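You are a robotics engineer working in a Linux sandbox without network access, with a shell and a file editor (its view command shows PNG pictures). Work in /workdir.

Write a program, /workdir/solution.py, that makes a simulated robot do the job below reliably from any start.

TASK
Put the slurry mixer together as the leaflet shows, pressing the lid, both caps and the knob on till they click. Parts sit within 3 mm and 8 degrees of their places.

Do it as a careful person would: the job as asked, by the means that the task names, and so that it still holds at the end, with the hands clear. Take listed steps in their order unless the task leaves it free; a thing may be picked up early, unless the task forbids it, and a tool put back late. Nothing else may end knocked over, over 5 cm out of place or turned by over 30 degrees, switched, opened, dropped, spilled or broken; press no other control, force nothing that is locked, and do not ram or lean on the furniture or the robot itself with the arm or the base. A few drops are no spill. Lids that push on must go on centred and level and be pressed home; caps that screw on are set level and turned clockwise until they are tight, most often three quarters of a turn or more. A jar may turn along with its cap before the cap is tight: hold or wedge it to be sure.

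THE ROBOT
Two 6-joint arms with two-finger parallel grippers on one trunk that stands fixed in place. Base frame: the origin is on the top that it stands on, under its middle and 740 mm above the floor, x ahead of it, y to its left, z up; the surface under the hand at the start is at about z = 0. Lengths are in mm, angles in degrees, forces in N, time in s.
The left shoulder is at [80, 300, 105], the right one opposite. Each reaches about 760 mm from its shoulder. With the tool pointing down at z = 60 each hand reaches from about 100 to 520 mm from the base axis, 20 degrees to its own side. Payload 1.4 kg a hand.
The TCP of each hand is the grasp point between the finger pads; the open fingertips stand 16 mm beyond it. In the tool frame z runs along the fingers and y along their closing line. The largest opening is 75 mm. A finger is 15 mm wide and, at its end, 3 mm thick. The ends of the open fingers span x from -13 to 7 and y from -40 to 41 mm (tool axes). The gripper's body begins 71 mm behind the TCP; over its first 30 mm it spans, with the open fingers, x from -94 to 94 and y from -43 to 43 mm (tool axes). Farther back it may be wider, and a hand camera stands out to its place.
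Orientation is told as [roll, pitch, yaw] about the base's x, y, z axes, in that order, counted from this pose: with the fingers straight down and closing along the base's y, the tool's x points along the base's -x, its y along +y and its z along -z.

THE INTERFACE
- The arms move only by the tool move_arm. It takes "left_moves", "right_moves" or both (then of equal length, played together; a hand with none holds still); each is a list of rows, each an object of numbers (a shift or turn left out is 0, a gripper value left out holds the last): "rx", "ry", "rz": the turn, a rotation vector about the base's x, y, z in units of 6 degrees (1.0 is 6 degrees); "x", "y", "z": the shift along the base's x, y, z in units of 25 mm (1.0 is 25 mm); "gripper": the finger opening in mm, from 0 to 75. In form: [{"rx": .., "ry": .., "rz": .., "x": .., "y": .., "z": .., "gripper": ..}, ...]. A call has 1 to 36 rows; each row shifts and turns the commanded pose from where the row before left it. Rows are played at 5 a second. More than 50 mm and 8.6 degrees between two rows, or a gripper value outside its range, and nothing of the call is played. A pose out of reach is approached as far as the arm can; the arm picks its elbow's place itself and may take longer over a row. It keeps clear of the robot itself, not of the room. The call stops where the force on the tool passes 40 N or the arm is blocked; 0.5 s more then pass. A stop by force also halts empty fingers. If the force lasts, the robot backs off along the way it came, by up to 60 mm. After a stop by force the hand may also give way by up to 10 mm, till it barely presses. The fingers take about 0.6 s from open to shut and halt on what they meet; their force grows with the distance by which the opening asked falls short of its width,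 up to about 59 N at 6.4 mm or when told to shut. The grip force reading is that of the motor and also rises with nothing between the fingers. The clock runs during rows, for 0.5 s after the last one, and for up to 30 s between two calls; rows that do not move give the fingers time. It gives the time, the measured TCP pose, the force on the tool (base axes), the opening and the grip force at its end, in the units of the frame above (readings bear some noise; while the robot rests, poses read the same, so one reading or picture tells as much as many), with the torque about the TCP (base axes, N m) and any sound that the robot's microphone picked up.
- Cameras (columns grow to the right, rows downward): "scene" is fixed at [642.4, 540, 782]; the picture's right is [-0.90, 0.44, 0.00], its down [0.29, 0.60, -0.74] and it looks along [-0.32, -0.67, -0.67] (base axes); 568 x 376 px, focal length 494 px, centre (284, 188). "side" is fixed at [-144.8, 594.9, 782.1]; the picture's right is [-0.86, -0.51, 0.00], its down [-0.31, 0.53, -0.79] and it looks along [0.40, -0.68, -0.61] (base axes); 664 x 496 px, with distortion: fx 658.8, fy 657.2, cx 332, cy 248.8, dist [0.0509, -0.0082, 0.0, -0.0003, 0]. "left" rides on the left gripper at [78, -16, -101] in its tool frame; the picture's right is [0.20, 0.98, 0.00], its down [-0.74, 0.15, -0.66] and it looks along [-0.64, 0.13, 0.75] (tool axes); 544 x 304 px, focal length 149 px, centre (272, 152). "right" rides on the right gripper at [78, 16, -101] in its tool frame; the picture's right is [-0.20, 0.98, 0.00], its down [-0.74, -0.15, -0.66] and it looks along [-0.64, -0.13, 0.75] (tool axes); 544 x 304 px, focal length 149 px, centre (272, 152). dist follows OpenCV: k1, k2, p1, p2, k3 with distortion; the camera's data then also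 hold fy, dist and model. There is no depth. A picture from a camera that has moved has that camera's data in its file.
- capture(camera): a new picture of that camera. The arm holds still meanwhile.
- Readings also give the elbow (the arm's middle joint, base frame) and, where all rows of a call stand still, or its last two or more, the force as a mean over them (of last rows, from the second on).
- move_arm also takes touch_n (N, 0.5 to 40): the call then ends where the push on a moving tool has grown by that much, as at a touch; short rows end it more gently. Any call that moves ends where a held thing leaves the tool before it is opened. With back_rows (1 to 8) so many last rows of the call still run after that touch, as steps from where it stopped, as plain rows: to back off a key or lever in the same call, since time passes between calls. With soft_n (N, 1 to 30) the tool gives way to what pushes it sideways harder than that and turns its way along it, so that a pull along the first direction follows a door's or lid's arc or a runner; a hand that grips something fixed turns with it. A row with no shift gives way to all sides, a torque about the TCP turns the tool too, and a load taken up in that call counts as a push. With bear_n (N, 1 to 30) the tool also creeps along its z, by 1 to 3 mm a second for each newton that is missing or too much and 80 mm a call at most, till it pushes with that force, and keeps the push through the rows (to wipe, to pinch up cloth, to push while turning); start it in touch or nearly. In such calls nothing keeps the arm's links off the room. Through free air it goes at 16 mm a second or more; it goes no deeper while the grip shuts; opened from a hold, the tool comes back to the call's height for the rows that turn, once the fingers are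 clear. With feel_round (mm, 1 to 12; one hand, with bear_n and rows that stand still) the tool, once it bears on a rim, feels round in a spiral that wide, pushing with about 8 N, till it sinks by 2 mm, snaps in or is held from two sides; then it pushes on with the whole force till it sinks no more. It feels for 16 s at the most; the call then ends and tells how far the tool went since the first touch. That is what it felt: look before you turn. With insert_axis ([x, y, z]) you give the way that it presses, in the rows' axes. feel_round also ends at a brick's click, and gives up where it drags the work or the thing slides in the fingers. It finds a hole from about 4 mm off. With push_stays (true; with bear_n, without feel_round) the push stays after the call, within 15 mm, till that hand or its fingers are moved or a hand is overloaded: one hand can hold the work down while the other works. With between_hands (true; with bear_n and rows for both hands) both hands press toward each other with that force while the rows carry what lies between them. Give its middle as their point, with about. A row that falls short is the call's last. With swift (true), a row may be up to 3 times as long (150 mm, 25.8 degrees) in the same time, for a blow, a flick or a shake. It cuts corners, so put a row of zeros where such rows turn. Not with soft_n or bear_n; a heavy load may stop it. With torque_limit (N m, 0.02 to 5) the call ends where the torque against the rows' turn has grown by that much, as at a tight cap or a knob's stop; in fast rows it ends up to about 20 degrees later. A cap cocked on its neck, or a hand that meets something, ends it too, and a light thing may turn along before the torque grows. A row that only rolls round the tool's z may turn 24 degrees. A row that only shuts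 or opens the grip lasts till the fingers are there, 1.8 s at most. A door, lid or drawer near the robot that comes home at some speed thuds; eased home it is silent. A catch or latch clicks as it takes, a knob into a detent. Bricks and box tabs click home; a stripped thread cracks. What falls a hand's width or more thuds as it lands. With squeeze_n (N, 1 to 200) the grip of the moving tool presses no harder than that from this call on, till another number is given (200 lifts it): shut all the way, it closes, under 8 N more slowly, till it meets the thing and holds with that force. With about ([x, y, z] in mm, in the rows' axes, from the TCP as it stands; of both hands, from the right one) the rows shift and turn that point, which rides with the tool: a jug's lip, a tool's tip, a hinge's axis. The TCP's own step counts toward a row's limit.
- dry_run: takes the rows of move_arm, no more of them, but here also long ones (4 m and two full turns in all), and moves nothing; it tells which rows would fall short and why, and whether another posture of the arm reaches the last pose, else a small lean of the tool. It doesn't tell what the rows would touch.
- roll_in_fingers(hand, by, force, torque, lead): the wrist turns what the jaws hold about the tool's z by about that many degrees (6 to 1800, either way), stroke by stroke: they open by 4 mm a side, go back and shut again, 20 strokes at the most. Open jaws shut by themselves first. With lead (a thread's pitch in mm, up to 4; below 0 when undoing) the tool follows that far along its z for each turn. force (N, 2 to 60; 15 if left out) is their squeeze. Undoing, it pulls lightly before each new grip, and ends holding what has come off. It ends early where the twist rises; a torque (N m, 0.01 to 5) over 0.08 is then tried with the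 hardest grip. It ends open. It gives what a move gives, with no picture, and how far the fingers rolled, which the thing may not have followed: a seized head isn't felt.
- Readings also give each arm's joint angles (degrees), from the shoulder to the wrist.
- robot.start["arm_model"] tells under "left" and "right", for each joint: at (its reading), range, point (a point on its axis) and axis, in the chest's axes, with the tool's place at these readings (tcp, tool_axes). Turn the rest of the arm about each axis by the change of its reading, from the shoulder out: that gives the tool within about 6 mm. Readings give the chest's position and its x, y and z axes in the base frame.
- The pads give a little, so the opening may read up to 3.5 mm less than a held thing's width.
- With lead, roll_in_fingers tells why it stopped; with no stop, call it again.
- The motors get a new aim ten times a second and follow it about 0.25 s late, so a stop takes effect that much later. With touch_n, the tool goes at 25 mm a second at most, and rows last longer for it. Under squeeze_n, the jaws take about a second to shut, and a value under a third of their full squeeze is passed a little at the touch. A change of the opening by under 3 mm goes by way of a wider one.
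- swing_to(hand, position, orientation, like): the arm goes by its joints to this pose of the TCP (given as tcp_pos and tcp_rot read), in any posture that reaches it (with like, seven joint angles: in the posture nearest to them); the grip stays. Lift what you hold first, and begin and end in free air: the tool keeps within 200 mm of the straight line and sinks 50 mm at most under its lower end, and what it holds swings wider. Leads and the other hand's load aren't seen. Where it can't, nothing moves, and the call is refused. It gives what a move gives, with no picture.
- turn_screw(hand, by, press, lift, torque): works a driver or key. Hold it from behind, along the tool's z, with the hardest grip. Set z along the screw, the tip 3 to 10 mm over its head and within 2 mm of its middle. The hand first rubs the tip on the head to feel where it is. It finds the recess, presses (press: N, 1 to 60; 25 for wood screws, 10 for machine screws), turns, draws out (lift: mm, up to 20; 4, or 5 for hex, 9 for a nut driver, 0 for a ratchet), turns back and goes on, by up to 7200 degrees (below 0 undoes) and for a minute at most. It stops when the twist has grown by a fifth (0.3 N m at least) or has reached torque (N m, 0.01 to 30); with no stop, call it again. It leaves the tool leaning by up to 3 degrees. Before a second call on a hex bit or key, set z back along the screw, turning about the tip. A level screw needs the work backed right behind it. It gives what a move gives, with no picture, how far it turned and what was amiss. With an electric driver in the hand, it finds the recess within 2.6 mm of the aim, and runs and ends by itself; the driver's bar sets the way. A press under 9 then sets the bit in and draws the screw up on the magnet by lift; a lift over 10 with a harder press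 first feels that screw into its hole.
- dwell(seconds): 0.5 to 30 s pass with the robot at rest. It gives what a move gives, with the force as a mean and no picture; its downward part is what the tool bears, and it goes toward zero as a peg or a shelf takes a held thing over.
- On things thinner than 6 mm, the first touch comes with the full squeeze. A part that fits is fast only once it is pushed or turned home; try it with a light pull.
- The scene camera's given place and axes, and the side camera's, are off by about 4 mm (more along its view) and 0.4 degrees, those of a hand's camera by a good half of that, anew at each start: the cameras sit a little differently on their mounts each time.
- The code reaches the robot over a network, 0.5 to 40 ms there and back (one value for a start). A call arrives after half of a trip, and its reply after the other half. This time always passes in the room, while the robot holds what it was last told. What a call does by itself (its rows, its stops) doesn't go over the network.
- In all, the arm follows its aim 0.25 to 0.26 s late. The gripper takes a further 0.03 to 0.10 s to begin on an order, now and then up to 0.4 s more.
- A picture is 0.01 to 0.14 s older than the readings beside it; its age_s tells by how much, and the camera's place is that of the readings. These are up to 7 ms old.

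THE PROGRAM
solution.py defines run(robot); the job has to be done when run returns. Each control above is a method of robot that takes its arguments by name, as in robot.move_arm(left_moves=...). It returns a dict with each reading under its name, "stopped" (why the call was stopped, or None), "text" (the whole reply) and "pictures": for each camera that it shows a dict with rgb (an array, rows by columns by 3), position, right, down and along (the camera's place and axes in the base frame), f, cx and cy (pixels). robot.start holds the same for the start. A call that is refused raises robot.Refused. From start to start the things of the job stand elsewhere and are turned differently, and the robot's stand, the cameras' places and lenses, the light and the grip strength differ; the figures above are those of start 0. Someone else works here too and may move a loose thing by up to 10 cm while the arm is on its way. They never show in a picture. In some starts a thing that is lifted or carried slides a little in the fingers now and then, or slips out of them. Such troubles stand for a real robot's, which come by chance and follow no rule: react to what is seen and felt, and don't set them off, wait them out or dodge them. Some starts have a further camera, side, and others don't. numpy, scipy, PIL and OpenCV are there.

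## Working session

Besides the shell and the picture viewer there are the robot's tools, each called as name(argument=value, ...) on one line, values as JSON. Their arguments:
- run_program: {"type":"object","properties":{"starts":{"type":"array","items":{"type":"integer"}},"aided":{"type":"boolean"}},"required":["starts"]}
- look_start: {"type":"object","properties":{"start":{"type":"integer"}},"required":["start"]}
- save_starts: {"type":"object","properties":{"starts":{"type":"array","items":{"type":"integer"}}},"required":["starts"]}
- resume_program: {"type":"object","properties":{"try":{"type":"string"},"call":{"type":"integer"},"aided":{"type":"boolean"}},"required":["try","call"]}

Start 0 reads:
time: 0.0
left_tcp_pos: [399.5, 292.0, 115.2]
left_tcp_rot: [-1.3, -0.2, 0.5]
left_ft_force: [-0.1, -0.7, 0.9]
left_wrist_torque: [-0.01, -0.02, 0.01]
left_gripper_width: 75.0
left_finger_force: 0.0
left_joint angles: [0.6, 24.8, 0.0, 76.5, 78.5, 88.7, 1.1]
left_elbow: [191.0, 299.1, 345.0]
right_tcp_pos: [398.7, -292.2, 122.3]
right_tcp_rot: [1.2, 0.6, -0.4]
right_ft_force: [0.0, 0.4, 0.7]
right_wrist_torque: [0.01, -0.01, -0.01]
right_gripper_width: 75.0
right_finger_force: 0.1
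right_joint angles: [0.6, 25.6, 0.0, 73.9, 81.1, 88.7, 1.0]
right_elbow: [194.0, -298.9, 342.8]
chest position: [0.1, -0.1, 105.0]
chest axes: [[1.0, 0.0, 0.0], [0.0, 1.0, 0.0], [0.0, 0.0, 1.0]]
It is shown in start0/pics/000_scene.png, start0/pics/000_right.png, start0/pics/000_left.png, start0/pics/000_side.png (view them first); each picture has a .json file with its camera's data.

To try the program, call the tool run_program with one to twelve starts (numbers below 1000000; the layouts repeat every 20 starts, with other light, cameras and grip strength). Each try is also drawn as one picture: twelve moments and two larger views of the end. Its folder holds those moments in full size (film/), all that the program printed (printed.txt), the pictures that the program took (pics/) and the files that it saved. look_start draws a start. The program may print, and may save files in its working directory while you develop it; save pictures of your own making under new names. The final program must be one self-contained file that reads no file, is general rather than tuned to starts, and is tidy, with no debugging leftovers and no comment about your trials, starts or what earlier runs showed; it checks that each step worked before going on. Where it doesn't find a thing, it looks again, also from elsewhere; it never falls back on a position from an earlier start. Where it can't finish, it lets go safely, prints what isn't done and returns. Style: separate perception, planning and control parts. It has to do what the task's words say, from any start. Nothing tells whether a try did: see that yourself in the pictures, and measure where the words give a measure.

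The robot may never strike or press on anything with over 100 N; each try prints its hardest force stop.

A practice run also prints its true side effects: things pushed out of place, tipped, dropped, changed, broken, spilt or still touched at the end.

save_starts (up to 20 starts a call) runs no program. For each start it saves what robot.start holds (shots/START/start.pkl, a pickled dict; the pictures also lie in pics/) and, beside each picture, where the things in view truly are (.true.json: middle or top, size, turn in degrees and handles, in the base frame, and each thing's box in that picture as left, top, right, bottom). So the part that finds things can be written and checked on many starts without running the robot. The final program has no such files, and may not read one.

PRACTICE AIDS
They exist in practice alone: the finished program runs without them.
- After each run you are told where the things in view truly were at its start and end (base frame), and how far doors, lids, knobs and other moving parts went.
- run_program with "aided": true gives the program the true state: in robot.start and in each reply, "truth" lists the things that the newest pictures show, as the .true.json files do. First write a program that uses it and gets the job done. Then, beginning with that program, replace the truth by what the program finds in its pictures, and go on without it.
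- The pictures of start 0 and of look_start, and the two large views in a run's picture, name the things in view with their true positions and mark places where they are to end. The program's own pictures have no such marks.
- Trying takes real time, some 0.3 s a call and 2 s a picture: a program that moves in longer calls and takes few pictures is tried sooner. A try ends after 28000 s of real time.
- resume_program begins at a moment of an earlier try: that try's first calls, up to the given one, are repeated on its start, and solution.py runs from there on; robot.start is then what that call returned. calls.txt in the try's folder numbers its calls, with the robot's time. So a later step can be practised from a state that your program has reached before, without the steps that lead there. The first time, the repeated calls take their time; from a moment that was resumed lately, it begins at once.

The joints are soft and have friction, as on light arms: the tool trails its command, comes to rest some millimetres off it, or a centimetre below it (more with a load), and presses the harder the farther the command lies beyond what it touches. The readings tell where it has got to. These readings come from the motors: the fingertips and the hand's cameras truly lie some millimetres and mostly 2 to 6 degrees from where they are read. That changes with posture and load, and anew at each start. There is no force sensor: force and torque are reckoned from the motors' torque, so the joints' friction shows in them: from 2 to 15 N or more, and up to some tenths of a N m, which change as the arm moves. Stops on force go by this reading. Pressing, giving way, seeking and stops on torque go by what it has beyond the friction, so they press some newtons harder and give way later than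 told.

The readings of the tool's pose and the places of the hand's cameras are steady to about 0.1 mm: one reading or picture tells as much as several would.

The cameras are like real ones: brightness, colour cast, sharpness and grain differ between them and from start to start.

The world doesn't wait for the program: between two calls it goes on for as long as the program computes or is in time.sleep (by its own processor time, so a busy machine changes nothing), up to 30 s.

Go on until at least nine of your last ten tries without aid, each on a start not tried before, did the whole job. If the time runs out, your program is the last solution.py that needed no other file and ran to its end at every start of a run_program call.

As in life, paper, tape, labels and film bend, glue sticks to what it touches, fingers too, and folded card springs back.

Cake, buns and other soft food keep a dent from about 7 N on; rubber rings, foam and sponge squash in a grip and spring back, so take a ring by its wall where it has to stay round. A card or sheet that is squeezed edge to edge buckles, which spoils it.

```bash
cd /workdir; ls -laR . | head -60; cat start0/pics/*.json; nproc; free -g; python3 -c "import cv2, scipy, numpy; print(cv2.__version__, scipy.__version__, numpy.__version__)"
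```

```text
.:
total 16
drwxr-xr-x  4 agent agent 4096 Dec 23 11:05 .
drwxr-xr-x 22 root  root  4096 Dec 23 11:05 ..
drwxr-xr-x  2 agent agent 4096 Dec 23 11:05 pics
drwxr-xr-x  3 agent agent 4096 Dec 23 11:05 start0

./pics:
total 8
drwxr-xr-x 2 agent agent 4096 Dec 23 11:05 .
drwxr-xr-x 4 agent agent 4096 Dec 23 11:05 ..

./start0:
total 12
drwxr-xr-x 3 agent agent 4096 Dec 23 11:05 .
drwxr-xr-x 4 agent agent 4096 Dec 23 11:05 ..
drwxr-xr-x 2 agent agent 4096 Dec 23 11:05 pics

./start0/pics:
total 1300
drwxr-xr-x 2 agent agent   4096 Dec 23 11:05 .
drwxr-xr-x 3 agent agent   4096 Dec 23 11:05 ..
-rw-r--r-- 1 agent agent    195 Jan  1  1970 000_left.json
-rw-r--r-- 1 agent agent 265642 Jan  1  1970 000_left.png
-rw-r--r-- 1 agent agent    196 Jan  1  1970 000_right.json
-rw-r--r-- 1 agent agent 215637 Jan  1  1970 000_right.png
-rw-r--r-- 1 agent agent    194 Jan  1  1970 000_scene.json
-rw-r--r-- 1 agent agent 335256 Jan  1  1970 000_scene.png
-rw-r--r-- 1 agent agent    269 Jan  1  1970 000_side.json
-rw-r--r-- 1 agent agent 486542 Jan  1  1970 000_side.png
{"position": [321.7, 277.3, 215.9], "right": [-0.2116, 0.9772, -0.0208], "down": [0.735, 0.1731, 0.6557], "along": [0.6443, 0.1235, -0.7547], "f": 149.2, "cx": 272.0, "cy": 152.0, "age_s": 0.073}{"position": [322.5, -277.6, 224.1], "right": [0.2107, 0.9773, 0.0205], "down": [0.7442, -0.1739, 0.6449], "along": [0.6338, -0.1207, -0.764], "f": 149.2, "cx": 272.0, "cy": 152.0, "age_s": 0.103}{"position": [642.4, 540.0, 782.0], "right": [-0.9003, 0.4353, 0.0], "down": [0.2913, 0.6025, -0.7431], "along": [-0.3235, -0.669, -0.6692], "f": 494.4, "cx": 284.0, "cy": 188.0, "age_s": 0.092}{"position": [-144.8, 594.9, 782.1], "right": [-0.8619, -0.507, 0.0], "down": [-0.3093, 0.5258, -0.7924], "along": [0.4018, -0.683, -0.61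], "f": 658.8, "cx": 332.0, "cy": 248.8, "fy": 657.2, "dist": [0.0509, -0.0082, 0.0, -0.0003, 0], "model": "radial", "age_s": 0.086}2
               total        used        free      shared  buff/cache   available
Mem:               3           0           3           0           0           3
Swap:              0           0           0
4.12.0 1.16.1 2.3.5
```

View /workdir/start0/pics/000_scene.png

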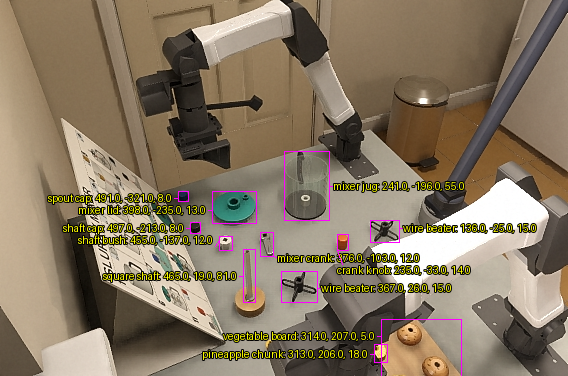

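View /workdir/start0/pics/000_right.png

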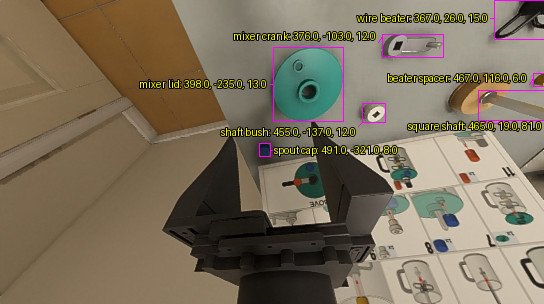

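View /workdir/start0/pics/000_left.png

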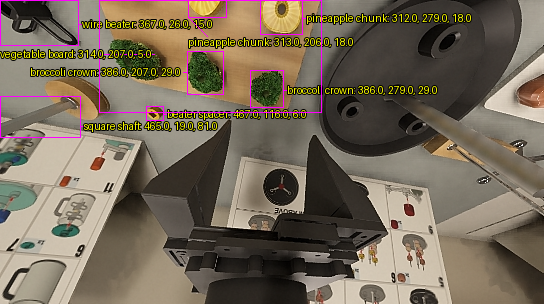

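View /workdir/start0/pics/000_side.png

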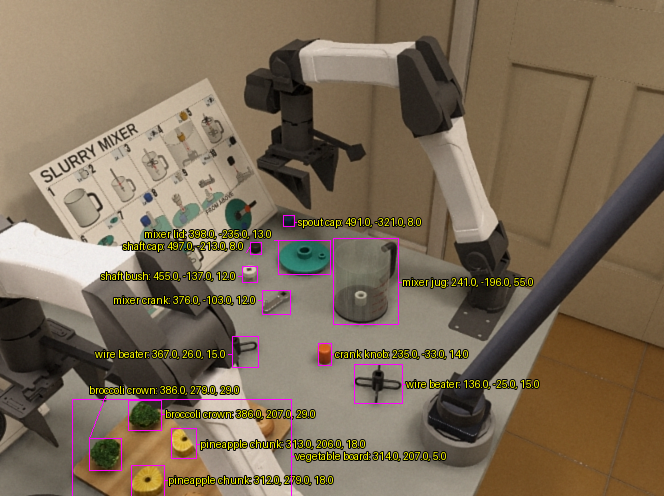

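save_starts(starts=[0,1,2,3,4,5,6,7,8,9,10,11,12,13,14,15,16,17,18,19])

```text
shots/0: start.pkl, pics/000_scene.true.json, pics/000_right.true.json, pics/000_left.true.json, pics/000_side.true.json
shots/1: start.pkl, pics/000_scene.true.json, pics/000_right.true.json, pics/000_left.true.json, pics/000_side.true.json
shots/2: start.pkl, pics/000_scene.true.json, pics/000_right.true.json, pics/000_left.true.json, pics/000_side.true.json
shots/3: start.pkl, pics/000_scene.true.json, pics/000_right.true.json, pics/000_left.true.json, pics/000_side.true.json
shots/4: start.pkl, pics/000_scene.true.json, pics/000_right.true.json, pics/000_left.true.json, pics/000_side.true.json
shots/5: start.pkl, pics/000_scene.true.json, pics/000_right.true.json, pics/000_left.true.json, pics/000_side.true.json
shots/6: start.pkl, pics/000_scene.true.json, pics/000_right.true.json, pics/000_left.true.json, pics/000_side.true.json
shots/7: start.pkl, pics/000_scene.true.json, pics/000_right.true.json, pics/000_left.true.json, pics/000_side.true.json
shots/8: start.pkl, pics/000_scene.true.json, pics/000_right.true.json, pics/000_left.true.json, pics/000_side.true.json
shots/9: start.pkl, pics/000_scene.true.json, pics/000_right.true.json, pics/000_left.true.json, pics/000_side.true.json
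shots/10: start.pkl, pics/000_scene.true.json, pics/000_right.true.json, pics/000_left.true.json, pics/000_side.true.json
shots/11: start.pkl, pics/000_scene.true.json, pics/000_right.true.json, pics/000_left.true.json, pics/000_side.true.json
shots/12: start.pkl, pics/000_scene.true.json, pics/000_right.true.json, pics/000_left.true.json, pics/000_side.true.json
shots/13: start.pkl, pics/000_scene.true.json, pics/000_right.true.json, pics/000_left.true.json, pics/000_side.true.json
shots/14: start.pkl, pics/000_scene.true.json, pics/000_right.true.json, pics/000_left.true.json, pics/000_side.true.json
shots/15: start.pkl, pics/000_scene.true.json, pics/000_right.true.json, pics/000_left.true.json, pics/000_side.true.json
shots/16: start.pkl, pics/000_scene.true.json, pics/000_right.true.json, pics/000_left.true.json, pics/000_side.true.json
shots/17: start.pkl, pics/000_scene.true.json, pics/000_right.true.json, pics/000_left.true.json, pics/000_side.true.json
shots/18: start.pkl, pics/000_scene.true.json, pics/000_right.true.json, pics/000_left.true.json, pics/000_side.true.json
shots/19: start.pkl, pics/000_scene.true.json, pics/000_right.true.json, pics/000_left.true.json, pics/000_side.true.json
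```

```bash
cd /workdir; ls shots/0 shots/0/pics; for c in scene side left right; do echo $c; cat shots/0/pics/000_$c.true.json; echo; done; python3 -c "
import pickle
d=pickle.load(open('shots/0/start.pkl','rb'))
for k,v in d.items():
    if k!='pictures': print(k, v)
for k,v in d['pictures'].items():
    print(k,{a:(b if a!='rgb' else b.shape) for a,b in v.items()})
"
```

```text
shots/0:
pics
start.pkl

shots/0/pics:
000_left.json
000_left.png
000_left.true.json
000_right.json
000_right.png
000_right.true.json
000_scene.json
000_scene.png
000_scene.true.json
000_side.json
000_side.png
000_side.true.json
scene
{"time_s": 0.0, "things": [{"name": "mixer jug", "centre": [241.0, -196.0, 55.0], "size": [136.0, 96.0, 110.0], "yaw": -107.0, "tilt": 0, "foot_top_z": [0.0, 110.0], "box": [284, 151, 329, 220]}, {"name": "square shaft", "centre": [465.0, 19.0, 81.0], "size": [18.0, 18.0, 153.0], "yaw": -84.0, "tilt": 0, "foot_top_z": [4.0, 157.0], "box": [243, 249, 255, 302]}, {"name": "wire beater", "centre": [136.0, -25.0, 15.0], "size": [74.0, 74.0, 30.0], "yaw": -157.0, "tilt": 0, "foot_top_z": [0.0, 30.0], "box": [370, 220, 399, 242]}, {"name": "beater spacer", "centre": [467.0, 116.0, 6.0], "size": [17.0, 17.0, 12.0], "yaw": 41.0, "tilt": 0, "foot_top_z": [0.0, 12.0]}, {"name": "wire beater", "centre": [367.0, 26.0, 15.0], "size": [74.0, 74.0, 30.0], "yaw": -46.0, "tilt": 0, "foot_top_z": [0.0, 30.0], "box": [281, 271, 317, 302]}, {"name": "shaft bush", "centre": [455.0, -137.0, 12.0], "size": [24.0, 24.0, 24.0], "yaw": 134.0, "tilt": 0, "foot_top_z": [0.0, 24.0], "box": [219, 236, 232, 250]}, {"name": "mixer crank", "centre": [376.0, -103.0, 12.0], "size": [61.0, 21.0, 24.0], "yaw": 79.0, "tilt": 0, "foot_top_z": [0.0, 24.0], "box": [260, 232, 273, 256]}, {"name": "mixer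 lid", "centre": [398.0, -235.0, 13.0], "size": [98.0, 98.0, 26.0], "yaw": -73.0, "tilt": 0, "foot_top_z": [0.0, 26.0], "box": [212, 191, 256, 223]}, {"name": "shaft cap", "centre": [497.0, -213.0, 8.0], "size": [21.0, 21.0, 15.0], "yaw": -129.0, "tilt": 0, "foot_top_z": [0.0, 15.0], "box": [190, 222, 200, 233]}, {"name": "crank knob", "centre": [235.0, -33.0, 14.0], "size": [22.0, 22.0, 28.0], "yaw": -84.0, "tilt": 0, "foot_top_z": [0.0, 28.0], "box": [337, 234, 348, 250]}, {"name": "spout cap", "centre": [491.0, -321.0, 8.0], "size": [21.0, 21.0, 15.0], "yaw": 17.0, "tilt": 0, "foot_top_z": [0.0, 15.0], "box": [178, 191, 188, 201]}, {"name": "broccoli crown", "centre": [386.0, 279.0, 29.0], "size": [39.0, 44.0, 38.0], "yaw": -146.0, "tilt": 0, "foot_top_z": [10.0, 48.0]}, {"name": "broccoli crown", "centre": [386.0, 207.0, 29.0], "size": [39.0, 44.0, 38.0], "yaw": -99.0, "tilt": 0, "foot_top_z": [10.0, 48.0]}, {"name": "pineapple chunk", "centre": [312.0, 279.0, 18.0], "size": [38.0, 38.0, 16.0], "yaw": -177.0, "tilt": 0, "foot_top_z": [10.0, 26.0]}, {"name": "pineapple chunk", "centre": [313.0, 206.0, 18.0], "size": [38.0, 38.0, 16.0], "yaw": -130.0, "tilt": 0, "foot_top_z": [10.0, 26.0], "box": [374, 344, 387, 362]}, {"name": "vegetable board", "centre": [314.0, 207.0, 5.0], "size": [215.0, 215.0, 10.0], "yaw": -90.0, "tilt": 0, "foot_top_z": [0.0, 10.0], "box": [381, 319, 461, 376]}]}
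side
{"time_s": 0.0, "things": [{"name": "mixer jug", "centre": [241.0, -196.0, 55.0], "size": [136.0, 96.0, 110.0], "yaw": -107.0, "tilt": 0, "foot_top_z": [0.0, 110.0], "box": [333, 238, 398, 324]}, {"name": "square shaft", "centre": [465.0, 19.0, 81.0], "size": [18.0, 18.0, 153.0], "yaw": -84.0, "tilt": 0, "foot_top_z": [4.0, 157.0]}, {"name": "wire beater", "centre": [136.0, -25.0, 15.0], "size": [74.0, 74.0, 30.0], "yaw": -157.0, "tilt": 0, "foot_top_z": [0.0, 30.0], "box": [354, 364, 402, 403]}, {"name": "beater spacer", "centre": [467.0, 116.0, 6.0], "size": [17.0, 17.0, 12.0], "yaw": 41.0, "tilt": 0, "foot_top_z": [0.0, 12.0]}, {"name": "wire beater", "centre": [367.0, 26.0, 15.0], "size": [74.0, 74.0, 30.0], "yaw": -46.0, "tilt": 0, "foot_top_z": [0.0, 30.0], "box": [232, 336, 258, 367]}, {"name": "shaft bush", "centre": [455.0, -137.0, 12.0], "size": [24.0, 24.0, 24.0], "yaw": 134.0, "tilt": 0, "foot_top_z": [0.0, 24.0], "box": [242, 266, 257, 282]}, {"name": "mixer crank", "centre": [376.0, -103.0, 12.0], "size": [61.0, 21.0, 24.0], "yaw": 79.0, "tilt": 0, "foot_top_z": [0.0, 24.0], "box": [262, 290, 290, 314]}, {"name": "mixer lid", "centre": [398.0, -235.0, 13.0], "size": [98.0, 98.0, 26.0], "yaw": -73.0, "tilt": 0, "foot_top_z": [0.0, 26.0], "box": [278, 240, 330, 274]}, {"name": "shaft cap", "centre": [497.0, -213.0, 8.0], "size": [21.0, 21.0, 15.0], "yaw": -129.0, "tilt": 0, "foot_top_z": [0.0, 15.0], "box": [250, 242, 261, 254]}, {"name": "crank knob", "centre": [235.0, -33.0, 14.0], "size": [22.0, 22.0, 28.0], "yaw": -84.0, "tilt": 0, "foot_top_z": [0.0, 28.0], "box": [318, 343, 331, 365]}, {"name": "spout cap", "centre": [491.0, -321.0, 8.0], "size": [21.0, 21.0, 15.0], "yaw": 17.0, "tilt": 0, "foot_top_z": [0.0, 15.0], "box": [283, 215, 294, 226]}, {"name":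 "broccoli crown", "centre": [386.0, 279.0, 29.0], "size": [39.0, 44.0, 38.0], "yaw": -146.0, "tilt": 0, "foot_top_z": [10.0, 48.0], "box": [89, 438, 121, 470]}, {"name": "broccoli crown", "centre": [386.0, 207.0, 29.0], "size": [39.0, 44.0, 38.0], "yaw": -99.0, "tilt": 0, "foot_top_z": [10.0, 48.0], "box": [128, 400, 161, 430]}, {"name": "pineapple chunk", "centre": [312.0, 279.0, 18.0], "size": [38.0, 38.0, 16.0], "yaw": -177.0, "tilt": 0, "foot_top_z": [10.0, 26.0], "box": [131, 465, 164, 498]}, {"name": "pineapple chunk", "centre": [313.0, 206.0, 18.0], "size": [38.0, 38.0, 16.0], "yaw": -130.0, "tilt": 0, "foot_top_z": [10.0, 26.0], "box": [171, 428, 196, 458]}, {"name": "vegetable board", "centre": [314.0, 207.0, 5.0], "size": [215.0, 215.0, 10.0], "yaw": -90.0, "tilt": 0, "foot_top_z": [0.0, 10.0], "box": [72, 399, 291, 501]}]}
left
{"time_s": 0.0, "things": [{"name": "mixer jug", "centre": [241.0, -196.0, 55.0], "size": [136.0, 96.0, 110.0], "yaw": -107.0, "tilt": 0, "foot_top_z": [0.0, 110.0]}, {"name": "square shaft", "centre": [465.0, 19.0, 81.0], "size": [18.0, 18.0, 153.0], "yaw": -84.0, "tilt": 0, "foot_top_z": [4.0, 157.0], "box": [0, 96, 80, 137]}, {"name": "wire beater", "centre": [136.0, -25.0, 15.0], "size": [74.0, 74.0, 30.0], "yaw": -157.0, "tilt": 0, "foot_top_z": [0.0, 30.0]}, {"name": "beater spacer", "centre": [467.0, 116.0, 6.0], "size": [17.0, 17.0, 12.0], "yaw": 41.0, "tilt": 0, "foot_top_z": [0.0, 12.0], "box": [146, 106, 163, 120]}, {"name": "wire beater", "centre": [367.0, 26.0, 15.0], "size": [74.0, 74.0, 30.0], "yaw": -46.0, "tilt": 0, "foot_top_z": [0.0, 30.0], "box": [0, 0, 78, 45]}, {"name": "shaft bush", "centre": [455.0, -137.0, 12.0], "size": [24.0, 24.0, 24.0], "yaw": 134.0, "tilt": 0, "foot_top_z": [0.0, 24.0]}, {"name": "mixer crank",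 "centre": [376.0, -103.0, 12.0], "size": [61.0, 21.0, 24.0], "yaw": 79.0, "tilt": 0, "foot_top_z": [0.0, 24.0]}, {"name": "mixer lid", "centre": [398.0, -235.0, 13.0], "size": [98.0, 98.0, 26.0], "yaw": -73.0, "tilt": 0, "foot_top_z": [0.0, 26.0]}, {"name": "shaft cap", "centre": [497.0, -213.0, 8.0], "size": [21.0, 21.0, 15.0], "yaw": -129.0, "tilt": 0, "foot_top_z": [0.0, 15.0]}, {"name": "crank knob", "centre": [235.0, -33.0, 14.0], "size": [22.0, 22.0, 28.0], "yaw": -84.0, "tilt": 0, "foot_top_z": [0.0, 28.0]}, {"name": "spout cap", "centre": [491.0, -321.0, 8.0], "size": [21.0, 21.0, 15.0], "yaw": 17.0, "tilt": 0, "foot_top_z": [0.0, 15.0]}, {"name": "broccoli crown", "centre": [386.0, 279.0, 29.0], "size": [39.0, 44.0, 38.0], "yaw": -146.0, "tilt": 0, "foot_top_z": [10.0, 48.0], "box": [250, 70, 283, 107]}, {"name": "broccoli crown", "centre": [386.0, 207.0, 29.0], "size": [39.0, 44.0, 38.0], "yaw": -99.0, "tilt": 0, "foot_top_z": [10.0, 48.0], "box": [187, 51, 223, 94]}, {"name": "pineapple chunk", "centre": [312.0, 279.0, 18.0], "size": [38.0, 38.0, 16.0], "yaw": -177.0, "tilt": 0, "foot_top_z": [10.0, 26.0], "box": [260, 0, 302, 34]}, {"name": "pineapple chunk", "centre": [313.0, 206.0, 18.0], "size": [38.0, 38.0, 16.0], "yaw": -130.0, "tilt": 0, "foot_top_z": [10.0, 26.0], "box": [188, 0, 226, 17]}, {"name": "vegetable board", "centre": [314.0, 207.0, 5.0], "size": [215.0, 215.0, 10.0], "yaw": -90.0, "tilt": 0, "foot_top_z": [0.0, 10.0], "box": [99, 0, 321, 112]}]}
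right
{"time_s": 0.0, "things": [{"name": "mixer jug", "centre": [241.0, -196.0, 55.0], "size": [136.0, 96.0, 110.0], "yaw": -107.0, "tilt": 0, "foot_top_z": [0.0, 110.0]}, {"name": "square shaft", "centre": [465.0, 19.0, 81.0], "size": [18.0, 18.0, 153.0], "yaw": -84.0, "tilt": 0, "foot_top_z": [4.0, 157.0], "box": [478, 90, 544, 120]}, {"name": "wire beater", "centre": [136.0, -25.0, 15.0], "size": [74.0, 74.0, 30.0], "yaw": -157.0, "tilt": 0, "foot_top_z": [0.0, 30.0]}, {"name": "beater spacer", "centre": [467.0, 116.0, 6.0], "size": [17.0, 17.0, 12.0], "yaw": 41.0, "tilt": 0, "foot_top_z": [0.0, 12.0], "box": [533, 73, 544, 86]}, {"name": "wire beater", "centre": [367.0, 26.0, 15.0], "size": [74.0, 74.0, 30.0], "yaw": -46.0, "tilt": 0, "foot_top_z": [0.0, 30.0], "box": [494, 0, 544, 39]}, {"name": "shaft bush", "centre": [455.0, -137.0, 12.0], "size": [24.0, 24.0, 24.0], "yaw": 134.0, "tilt": 0, "foot_top_z": [0.0, 24.0], "box": [362, 103, 385, 122]}, {"name": "mixer crank", "centre": [376.0, -103.0, 12.0], "size": [61.0, 21.0, 24.0], "yaw": 79.0, "tilt": 0, "foot_top_z": [0.0, 24.0], "box": [382, 34, 443, 57]}, {"name": "mixer lid", "centre": [398.0, -235.0, 13.0], "size": [98.0, 98.0, 26.0], "yaw": -73.0, "tilt": 0, "foot_top_z": [0.0, 26.0], "box": [273, 47, 343, 121]}, {"name": "shaft cap", "centre": [497.0, -213.0, 8.0], "size": [21.0, 21.0, 15.0], "yaw": -129.0, "tilt": 0, "foot_top_z": [0.0, 15.0]}, {"name": "crank knob", "centre": [235.0, -33.0, 14.0], "size": [22.0, 22.0, 28.0], "yaw": -84.0, "tilt": 0, "foot_top_z": [0.0, 28.0]}, {"name": "spout cap", "centre": [491.0, -321.0, 8.0], "size": [21.0, 21.0, 15.0], "yaw": 17.0, "tilt": 0, "foot_top_z": [0.0, 15.0], "box": [259, 143, 270, 156]}, {"name": "broccoli crown", "centre": [386.0, 279.0, 29.0], "size": [39.0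, 44.0, 38.0], "yaw": -146.0, "tilt": 0, "foot_top_z": [10.0, 48.0]}, {"name": "broccoli crown", "centre": [386.0, 207.0, 29.0], "size": [39.0, 44.0, 38.0], "yaw": -99.0, "tilt": 0, "foot_top_z": [10.0, 48.0]}, {"name": "pineapple chunk", "centre": [312.0, 279.0, 18.0], "size": [38.0, 38.0, 16.0], "yaw": -177.0, "tilt": 0, "foot_top_z": [10.0, 26.0]}, {"name": "pineapple chunk", "centre": [313.0, 206.0, 18.0], "size": [38.0, 38.0, 16.0], "yaw": -130.0, "tilt": 0, "foot_top_z": [10.0, 26.0]}, {"name": "vegetable board", "centre": [314.0, 207.0, 5.0], "size": [215.0, 215.0, 10.0], "yaw": -90.0, "tilt": 0, "foot_top_z": [0.0, 10.0]}]}
stopped None
text time: 0.0
left_tcp_pos: [399.5, 292.0, 115.2]
left_tcp_rot: [-1.3, -0.2, 0.5]
left_ft_force: [-0.1, -0.7, 0.9]
left_wrist_torque: [-0.01, -0.02, 0.01]
left_gripper_width: 75.0
left_finger_force: 0.0
left_joint angles: [0.6, 24.8, 0.0, 76.5, 78.5, 88.7, 1.1]
left_elbow: [191.0, 299.1, 345.0]
right_tcp_pos: [398.7, -292.2, 122.3]
right_tcp_rot: [1.2, 0.6, -0.4]
right_ft_force: [0.0, 0.4, 0.7]
right_wrist_torque: [0.01, -0.01, -0.01]
right_gripper_width: 75.0
right_finger_force: 0.1
right_joint angles: [0.6, 25.6, 0.0, 73.9, 81.1, 88.7, 1.0]
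right_elbow: [194.0, -298.9, 342.8]
chest position: [0.1, -0.1, 105.0]
chest axes: [[1.0, 0.0, 0.0], [0.0, 1.0, 0.0], [0.0, 0.0, 1.0]]
time 0.0
left_tcp_pos [399.5, 292.0, 115.2]
left_tcp_rot [-1.3, -0.2, 0.5]
left_ft_force [-0.1, -0.7, 0.9]
left_wrist_torque [-0.01, -0.02, 0.01]
left_gripper_width 75.0
left_finger_force 0.0
left_joint angles [0.6, 24.8, 0.0, 76.5, 78.5, 88.7, 1.1]
left_elbow [191.0, 299.1, 345.0]
right_tcp_pos [398.7, -292.2, 122.3]
right_tcp_rot [1.2, 0.6, -0.4]
right_ft_force [0.0, 0.4, 0.7]
right_wrist_torque [0.01, -0.01, -0.01]
right_gripper_width 75.0
right_finger_force 0.1
right_joint angles [0.6, 25.6, 0.0, 73.9, 81.1, 88.7, 1.0]
right_elbow [194.0, -298.9, 342.8]
chest position [0.1, -0.1, 105.0]
chest axes [[1.0, 0.0, 0.0], [0.0, 1.0, 0.0], [0.0, 0.0, 1.0]]
arm_model {'left': {'at': [0.6, 24.81, 0.0, 76.52, 78.47, 88.74, 1.13], 'range': [[-148.0, 173.0], [-88.0, 118.0], [0.0, 0.0], [2.0, 175.0], [-88.0, 88.0], [2.0, 178.0], [-118.0, 118.0]], 'point': [[60.0, 300.0, -40.9], [80.0, 299.8, 0.0], [80.0, 299.8, 0.0], [190.8, 298.6, 239.7], [442.8, 296.0, 250.3], [482.5, 295.6, 176.5], [443.1, 295.2, 141.1]], 'axis': [[0.0, 0.0, -1.0], [0.0105, 0.9999, 0.0], [0.0, 0.0, 0.0], [0.0105, 0.9999, 0.0], [0.0105, 0.9999, 0.0], [0.9999, -0.0105, 0.0033], [-0.0031, 0.0221, 0.9998]], 'slides': [False, False, False, False, False, False, False], 'tcp': [399.5, 291.9, 10.0], 'tool_axes': [[-1.0, -0.0092, -0.0029], [-0.0091, 0.9997, -0.0221], [0.0031, -0.0221, -0.9998]]}, 'right': {'at': [0.55, 25.57, 0.0, 73.92, 81.11, 88.75, 0.98], 'range': [[-148.0, 173.0], [-88.0, 118.0], [0.0, 0.0], [2.0, 175.0], [-88.0, 88.0], [2.0, 178.0], [-118.0, 118.0]], 'point': [[60.0, -300.0, -40.9], [80.0, -299.8, 0.0], [80.0, -299.8, 0.0], [193.9, -298.7, 238.2], [445.5, -296.3, 256.9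], [484.2, -295.9, 182.5], [444.3, -295.5, 147.7]], 'axis': [[0.0, 0.0, 1.0], [-0.0096, 1.0, 0.0], [0.0, 0.0, 0.0], [-0.0096, 1.0, 0.0], [-0.0096, 1.0, 0.0], [-0.9999, -0.0096, 0.0105], [-0.0108, 0.0217, -0.9997]], 'slides': [False, False, False, False, False, False, False], 'tcp': [398.9, -292.3, 17.2], 'tool_axes': [[-0.9999, 0.0075, 0.0109], [0.0078, 0.9997, 0.0217], [-0.0108, 0.0217, -0.9997]]}}
scene {'position': array([642.4, 540. , 782. ]), 'right': array([-0.9003,  0.4353,  0.    ]), 'down': array([ 0.2913,  0.6025, -0.7431]), 'along': array([-0.3235, -0.669 , -0.6692]), 'f': 494.4, 'cx': 284.0, 'cy': 188.0, 'age_s': 0.092, 'rgb': (376, 568, 3)}
right {'position': array([ 322.5, -277.6,  224.1]), 'right': array([0.2107, 0.9773, 0.0205]), 'down': array([ 0.7442, -0.1739,  0.6449]), 'along': array([ 0.6338, -0.1207, -0.764 ]), 'f': 149.2, 'cx': 272.0, 'cy': 152.0, 'age_s': 0.103, 'rgb': (304, 544, 3)}
left {'position': array([321.7, 277.3, 215.9]), 'right': array([-0.2116,  0.9772, -0.0208]), 'down': array([0.735 , 0.1731, 0.6557]), 'along': array([ 0.6443,  0.1235, -0.7547]), 'f': 149.2, 'cx': 272.0, 'cy': 152.0, 'age_s': 0.073, 'rgb': (304, 544, 3)}
side {'position': array([-144.8,  594.9,  782.1]), 'right': array([-0.8619, -0.507 ,  0.    ]), 'down': array([-0.3093,  0.5258, -0.7924]), 'along': array([ 0.4018, -0.683 , -0.61  ]), 'f': 658.8, 'cx': 332.0, 'cy': 248.8, 'fy': 657.2, 'dist': array([ 0.0509, -0.0082,  0.    , -0.0003,  0.    ]), 'model': 'radial', 'age_s': 0.086, 'rgb': (496, 664, 3)}
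```

```bash
cd /workdir; mkdir -p v; cat > mont.py <<'E'
import sys,cv2,numpy as np
def mont(files,out,cols=2,scale=1,labels=None):
    ims=[cv2.imread(f) if isinstance(f,str) else f for f in files]
    ims=[cv2.resize(i,None,fx=scale,fy=scale,interpolation=cv2.INTER_CUBIC) for i in ims]
    h=max(i.shape[0] for i in ims);w=max(i.shape[1] for i in ims)
    rows=(len(ims)+cols-1)//cols
    M=np.zeros((rows*h,cols*w,3),np.uint8)
    for k,i in enumerate(ims):
        r,c=divmod(k,cols);M[r*h:r*h+i.shape[0],c*w:c*w+i.shape[1]]=i
        l=labels[k] if labels else (files[k][-28:] if isinstance(files[k],str) else str(k))
        cv2.putText(M,str(l),(c*w+3,r*h+12),0,0.4,(0,255,255),1)
    cv2.imwrite(out,M)
if __name__=='__main__':
    mont(sys.argv[4:],sys.argv[1],int(sys.argv[2]),float(sys.argv[3]))
E
python3 mont.py v/a.png 3 1 shots/{0,1,2,3,4,5,6,7,8}/pics/000_scene.png;python3 mont.py v/b.png 3 1 shots/{9,10,11,12,13,14,15,16,17,18,19}/pics/000_scene.png; python3 mont.py v/c.png 3 1 shots/{0,1,2,3,4,5,6,7,8}/pics/000_side.png; python3 -c "
import pickle,json
for s in range(20):
    d=pickle.load(open(f'shots/{s}/start.pkl','rb'))
    print(s,d['left_tcp_pos'],d['right_tcp_pos'],d['chest position'],[(k,v['rgb'].shape[:2],v['position'].tolist(),v['f']) for k,v in d['pictures'].items() if k in('scene','side')], d['pictures']['left']['f'])
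    t=json.load(open(f'shots/{s}/pics/000_scene.true.json'))['things']
    print('   ',[(x['name'],x['centre'][:2],x['yaw']) for x in t[:11]])
    print('   ',[x['size'] for x in t[:11]], set(x['name'] for x in t[11:]))
" | sed 's/\.0\b//g'
```

```text
0 [399.5, 292, 115.2] [398.7, -292.2, 122.3] [0.1, -0.1, 105] [('scene', (376, 568), [642.4, 540, 782], 494.4), ('side', (496, 664), [-144.8, 594.9, 782.1], 658.8)] 149.2
    [('mixer jug', [241, -196], -107), ('square shaft', [465, 19], -84), ('wire beater', [136, -25], -157), ('beater spacer', [467, 116], 41), ('wire beater', [367, 26], -46), ('shaft bush', [455, -137], 134), ('mixer crank', [376, -103], 79), ('mixer lid', [398, -235], -73), ('shaft cap', [497, -213], -129), ('crank knob', [235, -33], -84), ('spout cap', [491, -321], 17)]
    [[136, 96, 110], [18, 18, 153], [74, 74, 30], [17, 17, 12], [74, 74, 30], [24, 24, 24], [61, 21, 24], [98, 98, 26], [21, 21, 15], [22, 22, 28], [21, 21, 15]] {'pineapple chunk', 'vegetable board', 'broccoli crown'}
1 [399.1, 292.5, 116.4] [399.8, -292.2, 123.1] [0, -0.1, 105] [('scene', (376, 568), [-260.1, 428, 838.9], 516.5), ('side', (496, 664), [636.8, 437.6, 838.8], 653)] 149.2
    [('mixer jug', [356, -135], -90), ('square shaft', [468, -10], -95), ('wire beater', [184, -87], -106), ('beater spacer', [306, -251], 53), ('wire beater', [288, 13], -94), ('shaft bush', [482, -225], -23), ('mixer crank', [409, -288], -150), ('mixer lid', [206, -257], -116), ('shaft cap', [120, 48], -12), ('crank knob', [377, -15], 129), ('spout cap', [438, -97], -129)]
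    [[136, 96, 110], [18, 18, 153], [74, 74, 30], [17, 17, 12], [74, 74, 30], [24, 24, 24], [61, 21, 24], [98, 98, 26], [21, 21, 15], [22, 22, 28], [21, 21, 15]] {'pineapple chunk', 'vegetable board', 'broccoli crown'}
2 [398.3, 291.7, 122.9] [396.9, -291.5, 128.4] [-0.1, 0.1, 104.9] [('scene', (376, 568), [278.5, -787.2, 723.2], 516.5), ('side', (496, 664), [-40.6, 72.6, 1059.3], 577.6)] 149.2
    [('mixer jug', [439, -149], 114), ('square shaft', [471, -11], -67), ('wire beater', [191, -73], -79), ('beater spacer', [125, -242], 92), ('wire beater', [364, 13], -58), ('shaft bush', [311, -111], -148), ('mixer crank', [311, -290], -89), ('mixer lid', [435, -316], 112), ('shaft cap', [248, -147], -37), ('crank knob', [168, -225], 119), ('spout cap', [266, 42], -59)]
    [[136, 96, 110], [18, 18, 153], [74, 74, 30], [17, 17, 12], [74, 74, 30], [24, 24, 24], [61, 21, 24], [98, 98, 26], [21, 21, 15], [22, 22, 28], [21, 21, 15]] {'pineapple chunk', 'vegetable board', 'broccoli crown'}
3 [398.2, 292.3, 115.4] [398.5, -291.6, 122.6] [-0, 0.1, 104.8] [('scene', (376, 568), [-3.8, 409, 909.3], 516.5), ('side', (496, 664), [671.4, 527.8, 1195.7], 658.8)] 149.2
    [('mixer jug', [360, -135], -90), ('square shaft', [479, -51], -89), ('wire beater', [205, -5], -66), ('beater spacer', [196, -137], 168), ('wire beater', [378, 33], -77), ('shaft bush', [167, -236], -55), ('mixer crank', [261, -121], -163), ('mixer lid', [348, -284], -7), ('shaft cap', [484, -202], 123), ('crank knob', [85, -134], -43), ('spout cap', [219, -222], -74)]
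    [[136, 96, 110], [18, 18, 153], [74, 74, 30], [17, 17, 12], [74, 74, 30], [24, 24, 24], [61, 21, 24], [98, 98, 26], [21, 21, 15], [22, 22, 28], [21, 21, 15]] {'pineapple chunk', 'vegetable board', 'broccoli crown'}
4 [398.3, 292.8, 115.5] [399.9, -293.3, 122.2] [0.1, 0, 105.1] [('scene', (376, 568), [-195.8, 489.3, 856.3], 516.5), ('side', (496, 664), [523.9, 537.1, 856.2], 658.8)] 149.2
    [('mixer jug', [445, -138], -100), ('square shaft', [416, 8], -79), ('wire beater', [126, -144], 165), ('beater spacer', [256, -145], 0), ('wire beater', [326, 39], -6), ('shaft bush', [270, -45], -85), ('mixer crank', [233, -262], 109), ('mixer lid', [346, -287], -99), ('shaft cap', [135, -240], 41), ('crank knob', [330, -123], 34), ('spout cap', [491, -326], 77)]
    [[136, 96, 110], [18, 18, 153], [74, 74, 30], [17, 17, 12], [74, 74, 30], [24, 24, 24], [61, 21, 24], [98, 98, 26], [21, 21, 15], [22, 22, 28], [21, 21, 15]] {'pineapple chunk', 'vegetable board', 'broccoli crown'}
5 [400.3, 292.1, 113.6] [399.9, -292.4, 122.6] [-0, -0.1, 105.1] [('scene', (376, 568), [450.6, 446.4, 897], 516.5), ('side', (496, 664), [-186.3, 332.5, 897], 658.8)] 149.2
    [('mixer jug', [357, -224], -94), ('square shaft', [473, -46], -98), ('wire beater', [155, -130], -25), ('beater spacer', [483, -160], -63), ('wire beater', [285, -73], -29), ('shaft bush', [121, -448], 140), ('mixer crank', [191, -380], -10), ('mixer lid', [395, -384], 169), ('shaft cap', [307, -322], -89), ('crank knob', [381, -104], 13), ('spout cap', [265, -290], 45)]
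    [[136, 96, 110], [18, 18, 153], [74, 74, 30], [17, 17, 12], [74, 74, 30], [24, 24, 24], [61, 21, 24], [98, 98, 26], [21, 21, 15], [22, 22, 28], [21, 21, 15]] {'pineapple chunk', 'steel skewer', 'broccoli crown', 'skewer rack'}
6 [398.5, 291.9, 117.1] [399.5, -292.6, 122.8] [0.1, 0.1, 105.1] [('scene', (376, 568), [-111.5, 521.2, 837.8], 516.5), ('side', (496, 664), [596.1, 495.2, 837.8], 658.8)] 149.2
    [('mixer jug', [372, -133], -88), ('square shaft', [471, 53], -80), ('wire beater', [251, -42], -14), ('beater spacer', [470, -105], -144), ('wire beater', [367, 26], -166), ('shaft bush', [290, -194], -69), ('mixer crank', [168, -223], 48), ('mixer lid', [450, -284], -178), ('shaft cap', [291, -236], -170), ('crank knob', [364, -306], 34), ('spout cap', [246, 49], 28)]
    [[136, 96, 110], [18, 18, 153], [74, 74, 30], [17, 17, 12], [74, 74, 30], [24, 24, 24], [61, 21, 24], [98, 98, 26], [21, 21, 15], [22, 22, 28], [21, 21, 15]] {'pineapple chunk', 'vegetable board', 'broccoli crown'}
7 [397.6, 292.7, 115.4] [400.1, -293.2, 122.1] [-0.1, -0, 105] [('scene', (376, 568), [-96.5, 480.7, 817.7], 516.5), ('side', (496, 664), [567.6, 448.1, 817.6], 658.8)] 149.2
    [('mixer jug', [348, -127], -160), ('square shaft', [461, -2], -67), ('wire beater', [187, 29], 172), ('beater spacer', [205, -310], 176), ('wire beater', [324, 19], 61), ('shaft bush', [154, -318], 97), ('mixer crank', [146, -69], 56), ('mixer lid', [326, -287], -132), ('shaft cap', [214, -94], -87), ('crank knob', [181, -144], -143), ('spout cap', [80, -181], 8)]
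    [[136, 96, 110], [18, 18, 153], [74, 74, 30], [17, 17, 12], [74, 74, 30], [24, 24, 24], [61, 21, 24], [98, 98, 26], [21, 21, 15], [22, 22, 28], [21, 21, 15]] {'pineapple chunk', 'vegetable board', 'broccoli crown'}
8 [399.8, 291.9, 123.1] [398.3, -292.3, 126.5] [0, 0.1, 105.1] [('scene', (376, 568), [-104.6, 408.1, 877.5], 516.5), ('side', (496, 664), [633.2, 279.8, 877.4], 491.5)] 149.2
    [('mixer jug', [373, -123], 75), ('square shaft', [467, 46], -90), ('wire beater', [120, 3], 97), ('beater spacer', [399, 31], -78), ('wire beater', [130, -106], -17), ('shaft bush', [273, -140], -56), ('mixer crank', [125, -196], 40), ('mixer lid', [343, -288], 95), ('shaft cap', [214, -136], 180), ('crank knob', [239, 48], -177), ('spout cap', [233, -235], -179)]
    [[136, 96, 110], [18, 18, 153], [74, 74, 30], [17, 17, 12], [74, 74, 30], [24, 24, 24], [61, 21, 24], [98, 98, 26], [21, 21, 15], [22, 22, 28], [21, 21, 15]] {'pineapple chunk', 'vegetable board', 'broccoli crown'}
9 [398.7, 291.6, 117.1] [399.6, -292.1, 123] [0.1, -0.1, 105] [('scene', (376, 568), [-251.1, 514.2, 739.2], 516.5), ('side', (496, 664), [-633.1, 976.7, 1190.2], 658.8)] 149.2
    [('mixer jug', [334, -122], -92), ('square shaft', [466, 0], -90), ('wire beater', [242, 41], -101), ('beater spacer', [258, -162], -22), ('wire beater', [368, 31], -66), ('shaft bush', [194, -311], -42), ('mixer crank', [436, -140], 55), ('mixer lid', [387, -300], 43), ('shaft cap', [141, -47], 113), ('crank knob', [176, -97], 123), ('spout cap', [125, -213], 95)]
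    [[136, 96, 110], [18, 18, 153], [74, 74, 30], [17, 17, 12], [74, 74, 30], [24, 24, 24], [61, 21, 24], [98, 98, 26], [21, 21, 15], [22, 22, 28], [21, 21, 15]] {'pineapple chunk', 'vegetable board', 'broccoli crown'}
10 [399.5, 291.8, 115.8] [400, -292.8, 123] [-0.1, -0.1, 105.2] [('scene', (376, 568), [-207.1, 460.1, 846.6], 516.5), ('side', (496, 664), [609.7, 737.2, 1096.9], 658.8)] 149.2
    [('mixer jug', [301, -112], -87), ('square shaft', [451, -9], -70), ('wire beater', [110, -101], -13), ('beater spacer', [388, -174], 179), ('wire beater', [264, 25], 114), ('shaft bush', [185, -131], 177), ('mixer crank', [280, -300], 128), ('mixer lid', [395, -291], -114), ('shaft cap', [196, -175], 12), ('crank knob', [212, -231], -120), ('spout cap', [219, -59], -36)]
    [[136, 96, 110], [18, 18, 153], [74, 74, 30], [17, 17, 12], [74, 74, 30], [24, 24, 24], [61, 21, 24], [98, 98, 26], [21, 21, 15], [22, 22, 28], [21, 21, 15]] {'pineapple chunk', 'vegetable board', 'broccoli crown'}
11 [399, 292.8, 115.3] [398.8, -293, 122.8] [0.2, -0.1, 105] [('scene', (376, 568), [-218.8, 504.7, 796.3], 516.5), ('side', (496, 664), [714.2, 396.1, 796.2], 627.8)] 149.2
    [('mixer jug', [350, -106], 9), ('square shaft', [473, -27], -102), ('wire beater', [220, 37], -92), ('beater spacer', [458, -286], -106), ('wire beater', [373, 42], -94), ('shaft bush', [206, -309], 108), ('mixer crank', [210, -219], -65), ('mixer lid', [133, -86], 67), ('shaft cap', [112, -196], 56), ('crank knob', [296, -229], 49), ('spout cap', [158, -229], 76)]
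    [[136, 96, 110], [18, 18, 153], [74, 74, 30], [17, 17, 12], [74, 74, 30], [24, 24, 24], [61, 21, 24], [98, 98, 26], [21, 21, 15], [22, 22, 28], [21, 21, 15]] {'pineapple chunk', 'vegetable board', 'broccoli crown'}
12 [399.2, 292.8, 115.5] [399.2, -291.9, 122.5] [0, -0.2, 104.9] [('scene', (376, 568), [-259, 509.7, 719.5], 516.5), ('side', (496, 664), [595.6, 299.8, 922.6], 619.3)] 149.2
    [('mixer jug', [302, -146], -76), ('square shaft', [483, 31], -88), ('wire beater', [235, 17], -176), ('beater spacer', [151, -250], -3), ('wire beater', [384, -3], 171), ('shaft bush', [445, -143], 159), ('mixer crank', [139, -186], 30), ('mixer lid', [280, -308], -178), ('shaft cap', [449, -284], 108), ('crank knob', [141, 57], 41), ('spout cap', [202, -222], 36)]
    [[136, 96, 110], [18, 18, 153], [74, 74, 30], [17, 17, 12], [74, 74, 30], [24, 24, 24], [61, 21, 24], [98, 98, 26], [21, 21, 15], [22, 22, 28], [21, 21, 15]] {'pineapple chunk', 'vegetable board', 'broccoli crown'}
13 [400.5, 292.3, 114.7] [400.4, -292.9, 122.3] [-0, -0.1, 105] [('scene', (376, 568), [-54.5, 442.4, 872.1], 516.5), ('side', (496, 664), [565.6, 462.5, 872.1], 658.8)] 149.2
    [('mixer jug', [337, -138], -90), ('square shaft', [466, 32], -93), ('wire beater', [262, 11], -99), ('beater spacer', [220, -194], 60), ('wire beater', [373, 6], -77), ('shaft bush', [188, 41], 171), ('mixer crank', [303, -261], 114), ('mixer lid', [458, -259], -98), ('shaft cap', [432, -123], -46), ('crank knob', [204, -104], 52), ('spout cap', [157, -64], 36)]
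    [[136, 96, 110], [18, 18, 153], [74, 74, 30], [17, 17, 12], [74, 74, 30], [24, 24, 24], [61, 21, 24], [98, 98, 26], [21, 21, 15], [22, 22, 28], [21, 21, 15]] {'pineapple chunk', 'vegetable board', 'broccoli crown'}
14 [398.9, 291.8, 116.6] [399.5, -293.3, 123] [0, 0.1, 104.9] [('scene', (376, 568), [-244.4, 485.5, 763.7], 516.5), ('side', (496, 664), [728.3, 453.3, 763.7], 658.8)] 149.2
    [('mixer jug', [349, -117], -83), ('square shaft', [472, -33], -89), ('wire beater', [214, 29], -112), ('beater spacer', [432, -104], 60), ('wire beater', [369, 32], 117), ('shaft bush', [221, -308], 128), ('mixer crank', [248, -98], -115), ('mixer lid', [434, -269], 82), ('shaft cap', [181, -63], 81), ('crank knob', [443, -155], 21), ('spout cap', [146, -119], -89)]
    [[136, 96, 110], [18, 18, 153], [74, 74, 30], [17, 17, 12], [74, 74, 30], [24, 24, 24], [61, 21, 24], [98, 98, 26], [21, 21, 15], [22, 22, 28], [21, 21, 15]] {'pineapple chunk', 'vegetable board', 'broccoli crown'}
15 [398.6, 292.2, 114.4] [399.3, -293.2, 122.1] [0.2, 0, 104.9] [('scene', (376, 568), [-194.2, 549.2, 770.8], 516.5), ('side', (496, 664), [635.4, 268.7, 927.8], 658.8)] 149.2
    [('mixer jug', [387, -121], -90), ('square shaft', [462, -8], -95), ('wire beater', [129, -57], 72), ('beater spacer', [217, -228], -89), ('wire beater', [271, 38], -106), ('shaft bush', [176, -169], -19), ('mixer crank', [241, -91], 93), ('mixer lid', [406, -291], 10), ('shaft cap', [479, -116], -129), ('crank knob', [257, -234], 31), ('spout cap', [310, -314], -117)]
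    [[136, 96, 110], [18, 18, 153], [74, 74, 30], [17, 17, 12], [74, 74, 30], [24, 24, 24], [61, 21, 24], [98, 98, 26], [21, 21, 15], [22, 22, 28], [21, 21, 15]] {'pineapple chunk', 'vegetable board', 'broccoli crown'}
16 [398.9, 292, 112.7] [399.3, -291.7, 122.2] [-0, 0.1, 105.1] [('scene', (376, 568), [-105.7, 575, 754.2], 516.5), ('side', (496, 664), [644.4, 491.9, 754.2], 658.8)] 149.2
    [('mixer jug', [432, -129], -116), ('square shaft', [468, 3], -91), ('wire beater', [136, 27], 104), ('beater spacer', [327, -122], -175), ('wire beater', [304, 31], -43), ('shaft bush', [201, -279], 180), ('mixer crank', [264, -314], 101), ('mixer lid', [102, -136], -114), ('shaft cap', [373, -291], -23), ('crank knob', [228, -83], -164), ('spout cap', [213, -146], -148)]
    [[136, 96, 110], [18, 18, 153], [74, 74, 30], [17, 17, 12], [74, 74, 30], [24, 24, 24], [61, 21, 24], [98, 98, 26], [21, 21, 15], [22, 22, 28], [21, 21, 15]] {'pineapple chunk', 'vegetable board', 'broccoli crown'}
17 [400.3, 292.5, 115.8] [398.6, -293.1, 122.4] [0, -0.1, 104.8] [('scene', (376, 568), [-110.7, 517.6, 856.7], 516.5), ('side', (496, 664), [595.6, 489.8, 856.7], 658.8)] 149.2
    [('mixer jug', [346, -116], -89), ('square shaft', [427, 11], -94), ('wire beater', [167, -36], 23), ('beater spacer', [455, -60], -36), ('wire beater', [298, 34], -102), ('shaft bush', [475, -111], -12), ('mixer crank', [251, -306], 12), ('mixer lid', [459, -285], 170), ('shaft cap', [164, -155], -39), ('crank knob', [244, -219], -76), ('spout cap', [216, -157], -98)]
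    [[136, 96, 110], [18, 18, 153], [74, 74, 30], [17, 17, 12], [74, 74, 30], [24, 24, 24], [61, 21, 24], [98, 98, 26], [21, 21, 15], [22, 22, 28], [21, 21, 15]] {'pineapple chunk', 'vegetable board', 'broccoli crown'}
18 [400.3, 292.4, 125.4] [398.6, -292.6, 126.7] [-0.2, 0.1, 105.1] [('scene', (376, 568), [-180.6, 335.5, 922.7], 516.5), ('side', (496, 664), [424.1, 457.4, 922.7], 658.8)] 149.2
    [('mixer jug', [335, -118], -2), ('square shaft', [464, 21], -90), ('wire beater', [146, 17], 82), ('beater spacer', [370, 1], -133), ('wire beater', [251, 33], -79), ('shaft bush', [486, -45], 65), ('mixer crank', [186, -65], 147), ('mixer lid', [401, -340], -20), ('shaft cap', [303, -332], 122), ('crank knob', [274, -272], 88), ('spout cap', [222, -208], 84)]
    [[136, 96, 110], [18, 18, 153], [74, 74, 30], [17, 17, 12], [74, 74, 30], [24, 24, 24], [61, 21, 24], [98, 98, 26], [21, 21, 15], [22, 22, 28], [21, 21, 15]] {'pineapple chunk', 'vegetable board', 'broccoli crown'}
19 [397.4, 291.9, 106.2] [399.6, -293, 126.5] [-0.1, 0.1, 105] [('scene', (376, 568), [-285.1, 546.6, 701.9], 516.5), ('side', (496, 664), [-693.7, 1015.5, 1121], 658.8)] 149.2
    [('mixer jug', [354, -115], -86), ('square shaft', [461, 1], -83), ('wire beater', [226, -66], -28), ('beater spacer', [225, -167], -126), ('wire beater', [356, 18], -74), ('shaft bush', [484, -188], -157), ('mixer crank', [128, -48], -164), ('mixer lid', [315, -268], 97), ('shaft cap', [489, -240], 78), ('crank knob', [116, -2], 173), ('spout cap', [175, -160], -110)]
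    [[136, 96, 110], [18, 18, 153], [74, 74, 30], [17, 17, 12], [74, 74, 30], [24, 24, 24], [61, 21, 24], [98, 98, 26], [21, 21, 15], [22, 22, 28], [21, 21, 15]] {'pineapple chunk', 'vegetable board', 'broccoli crown'}
```

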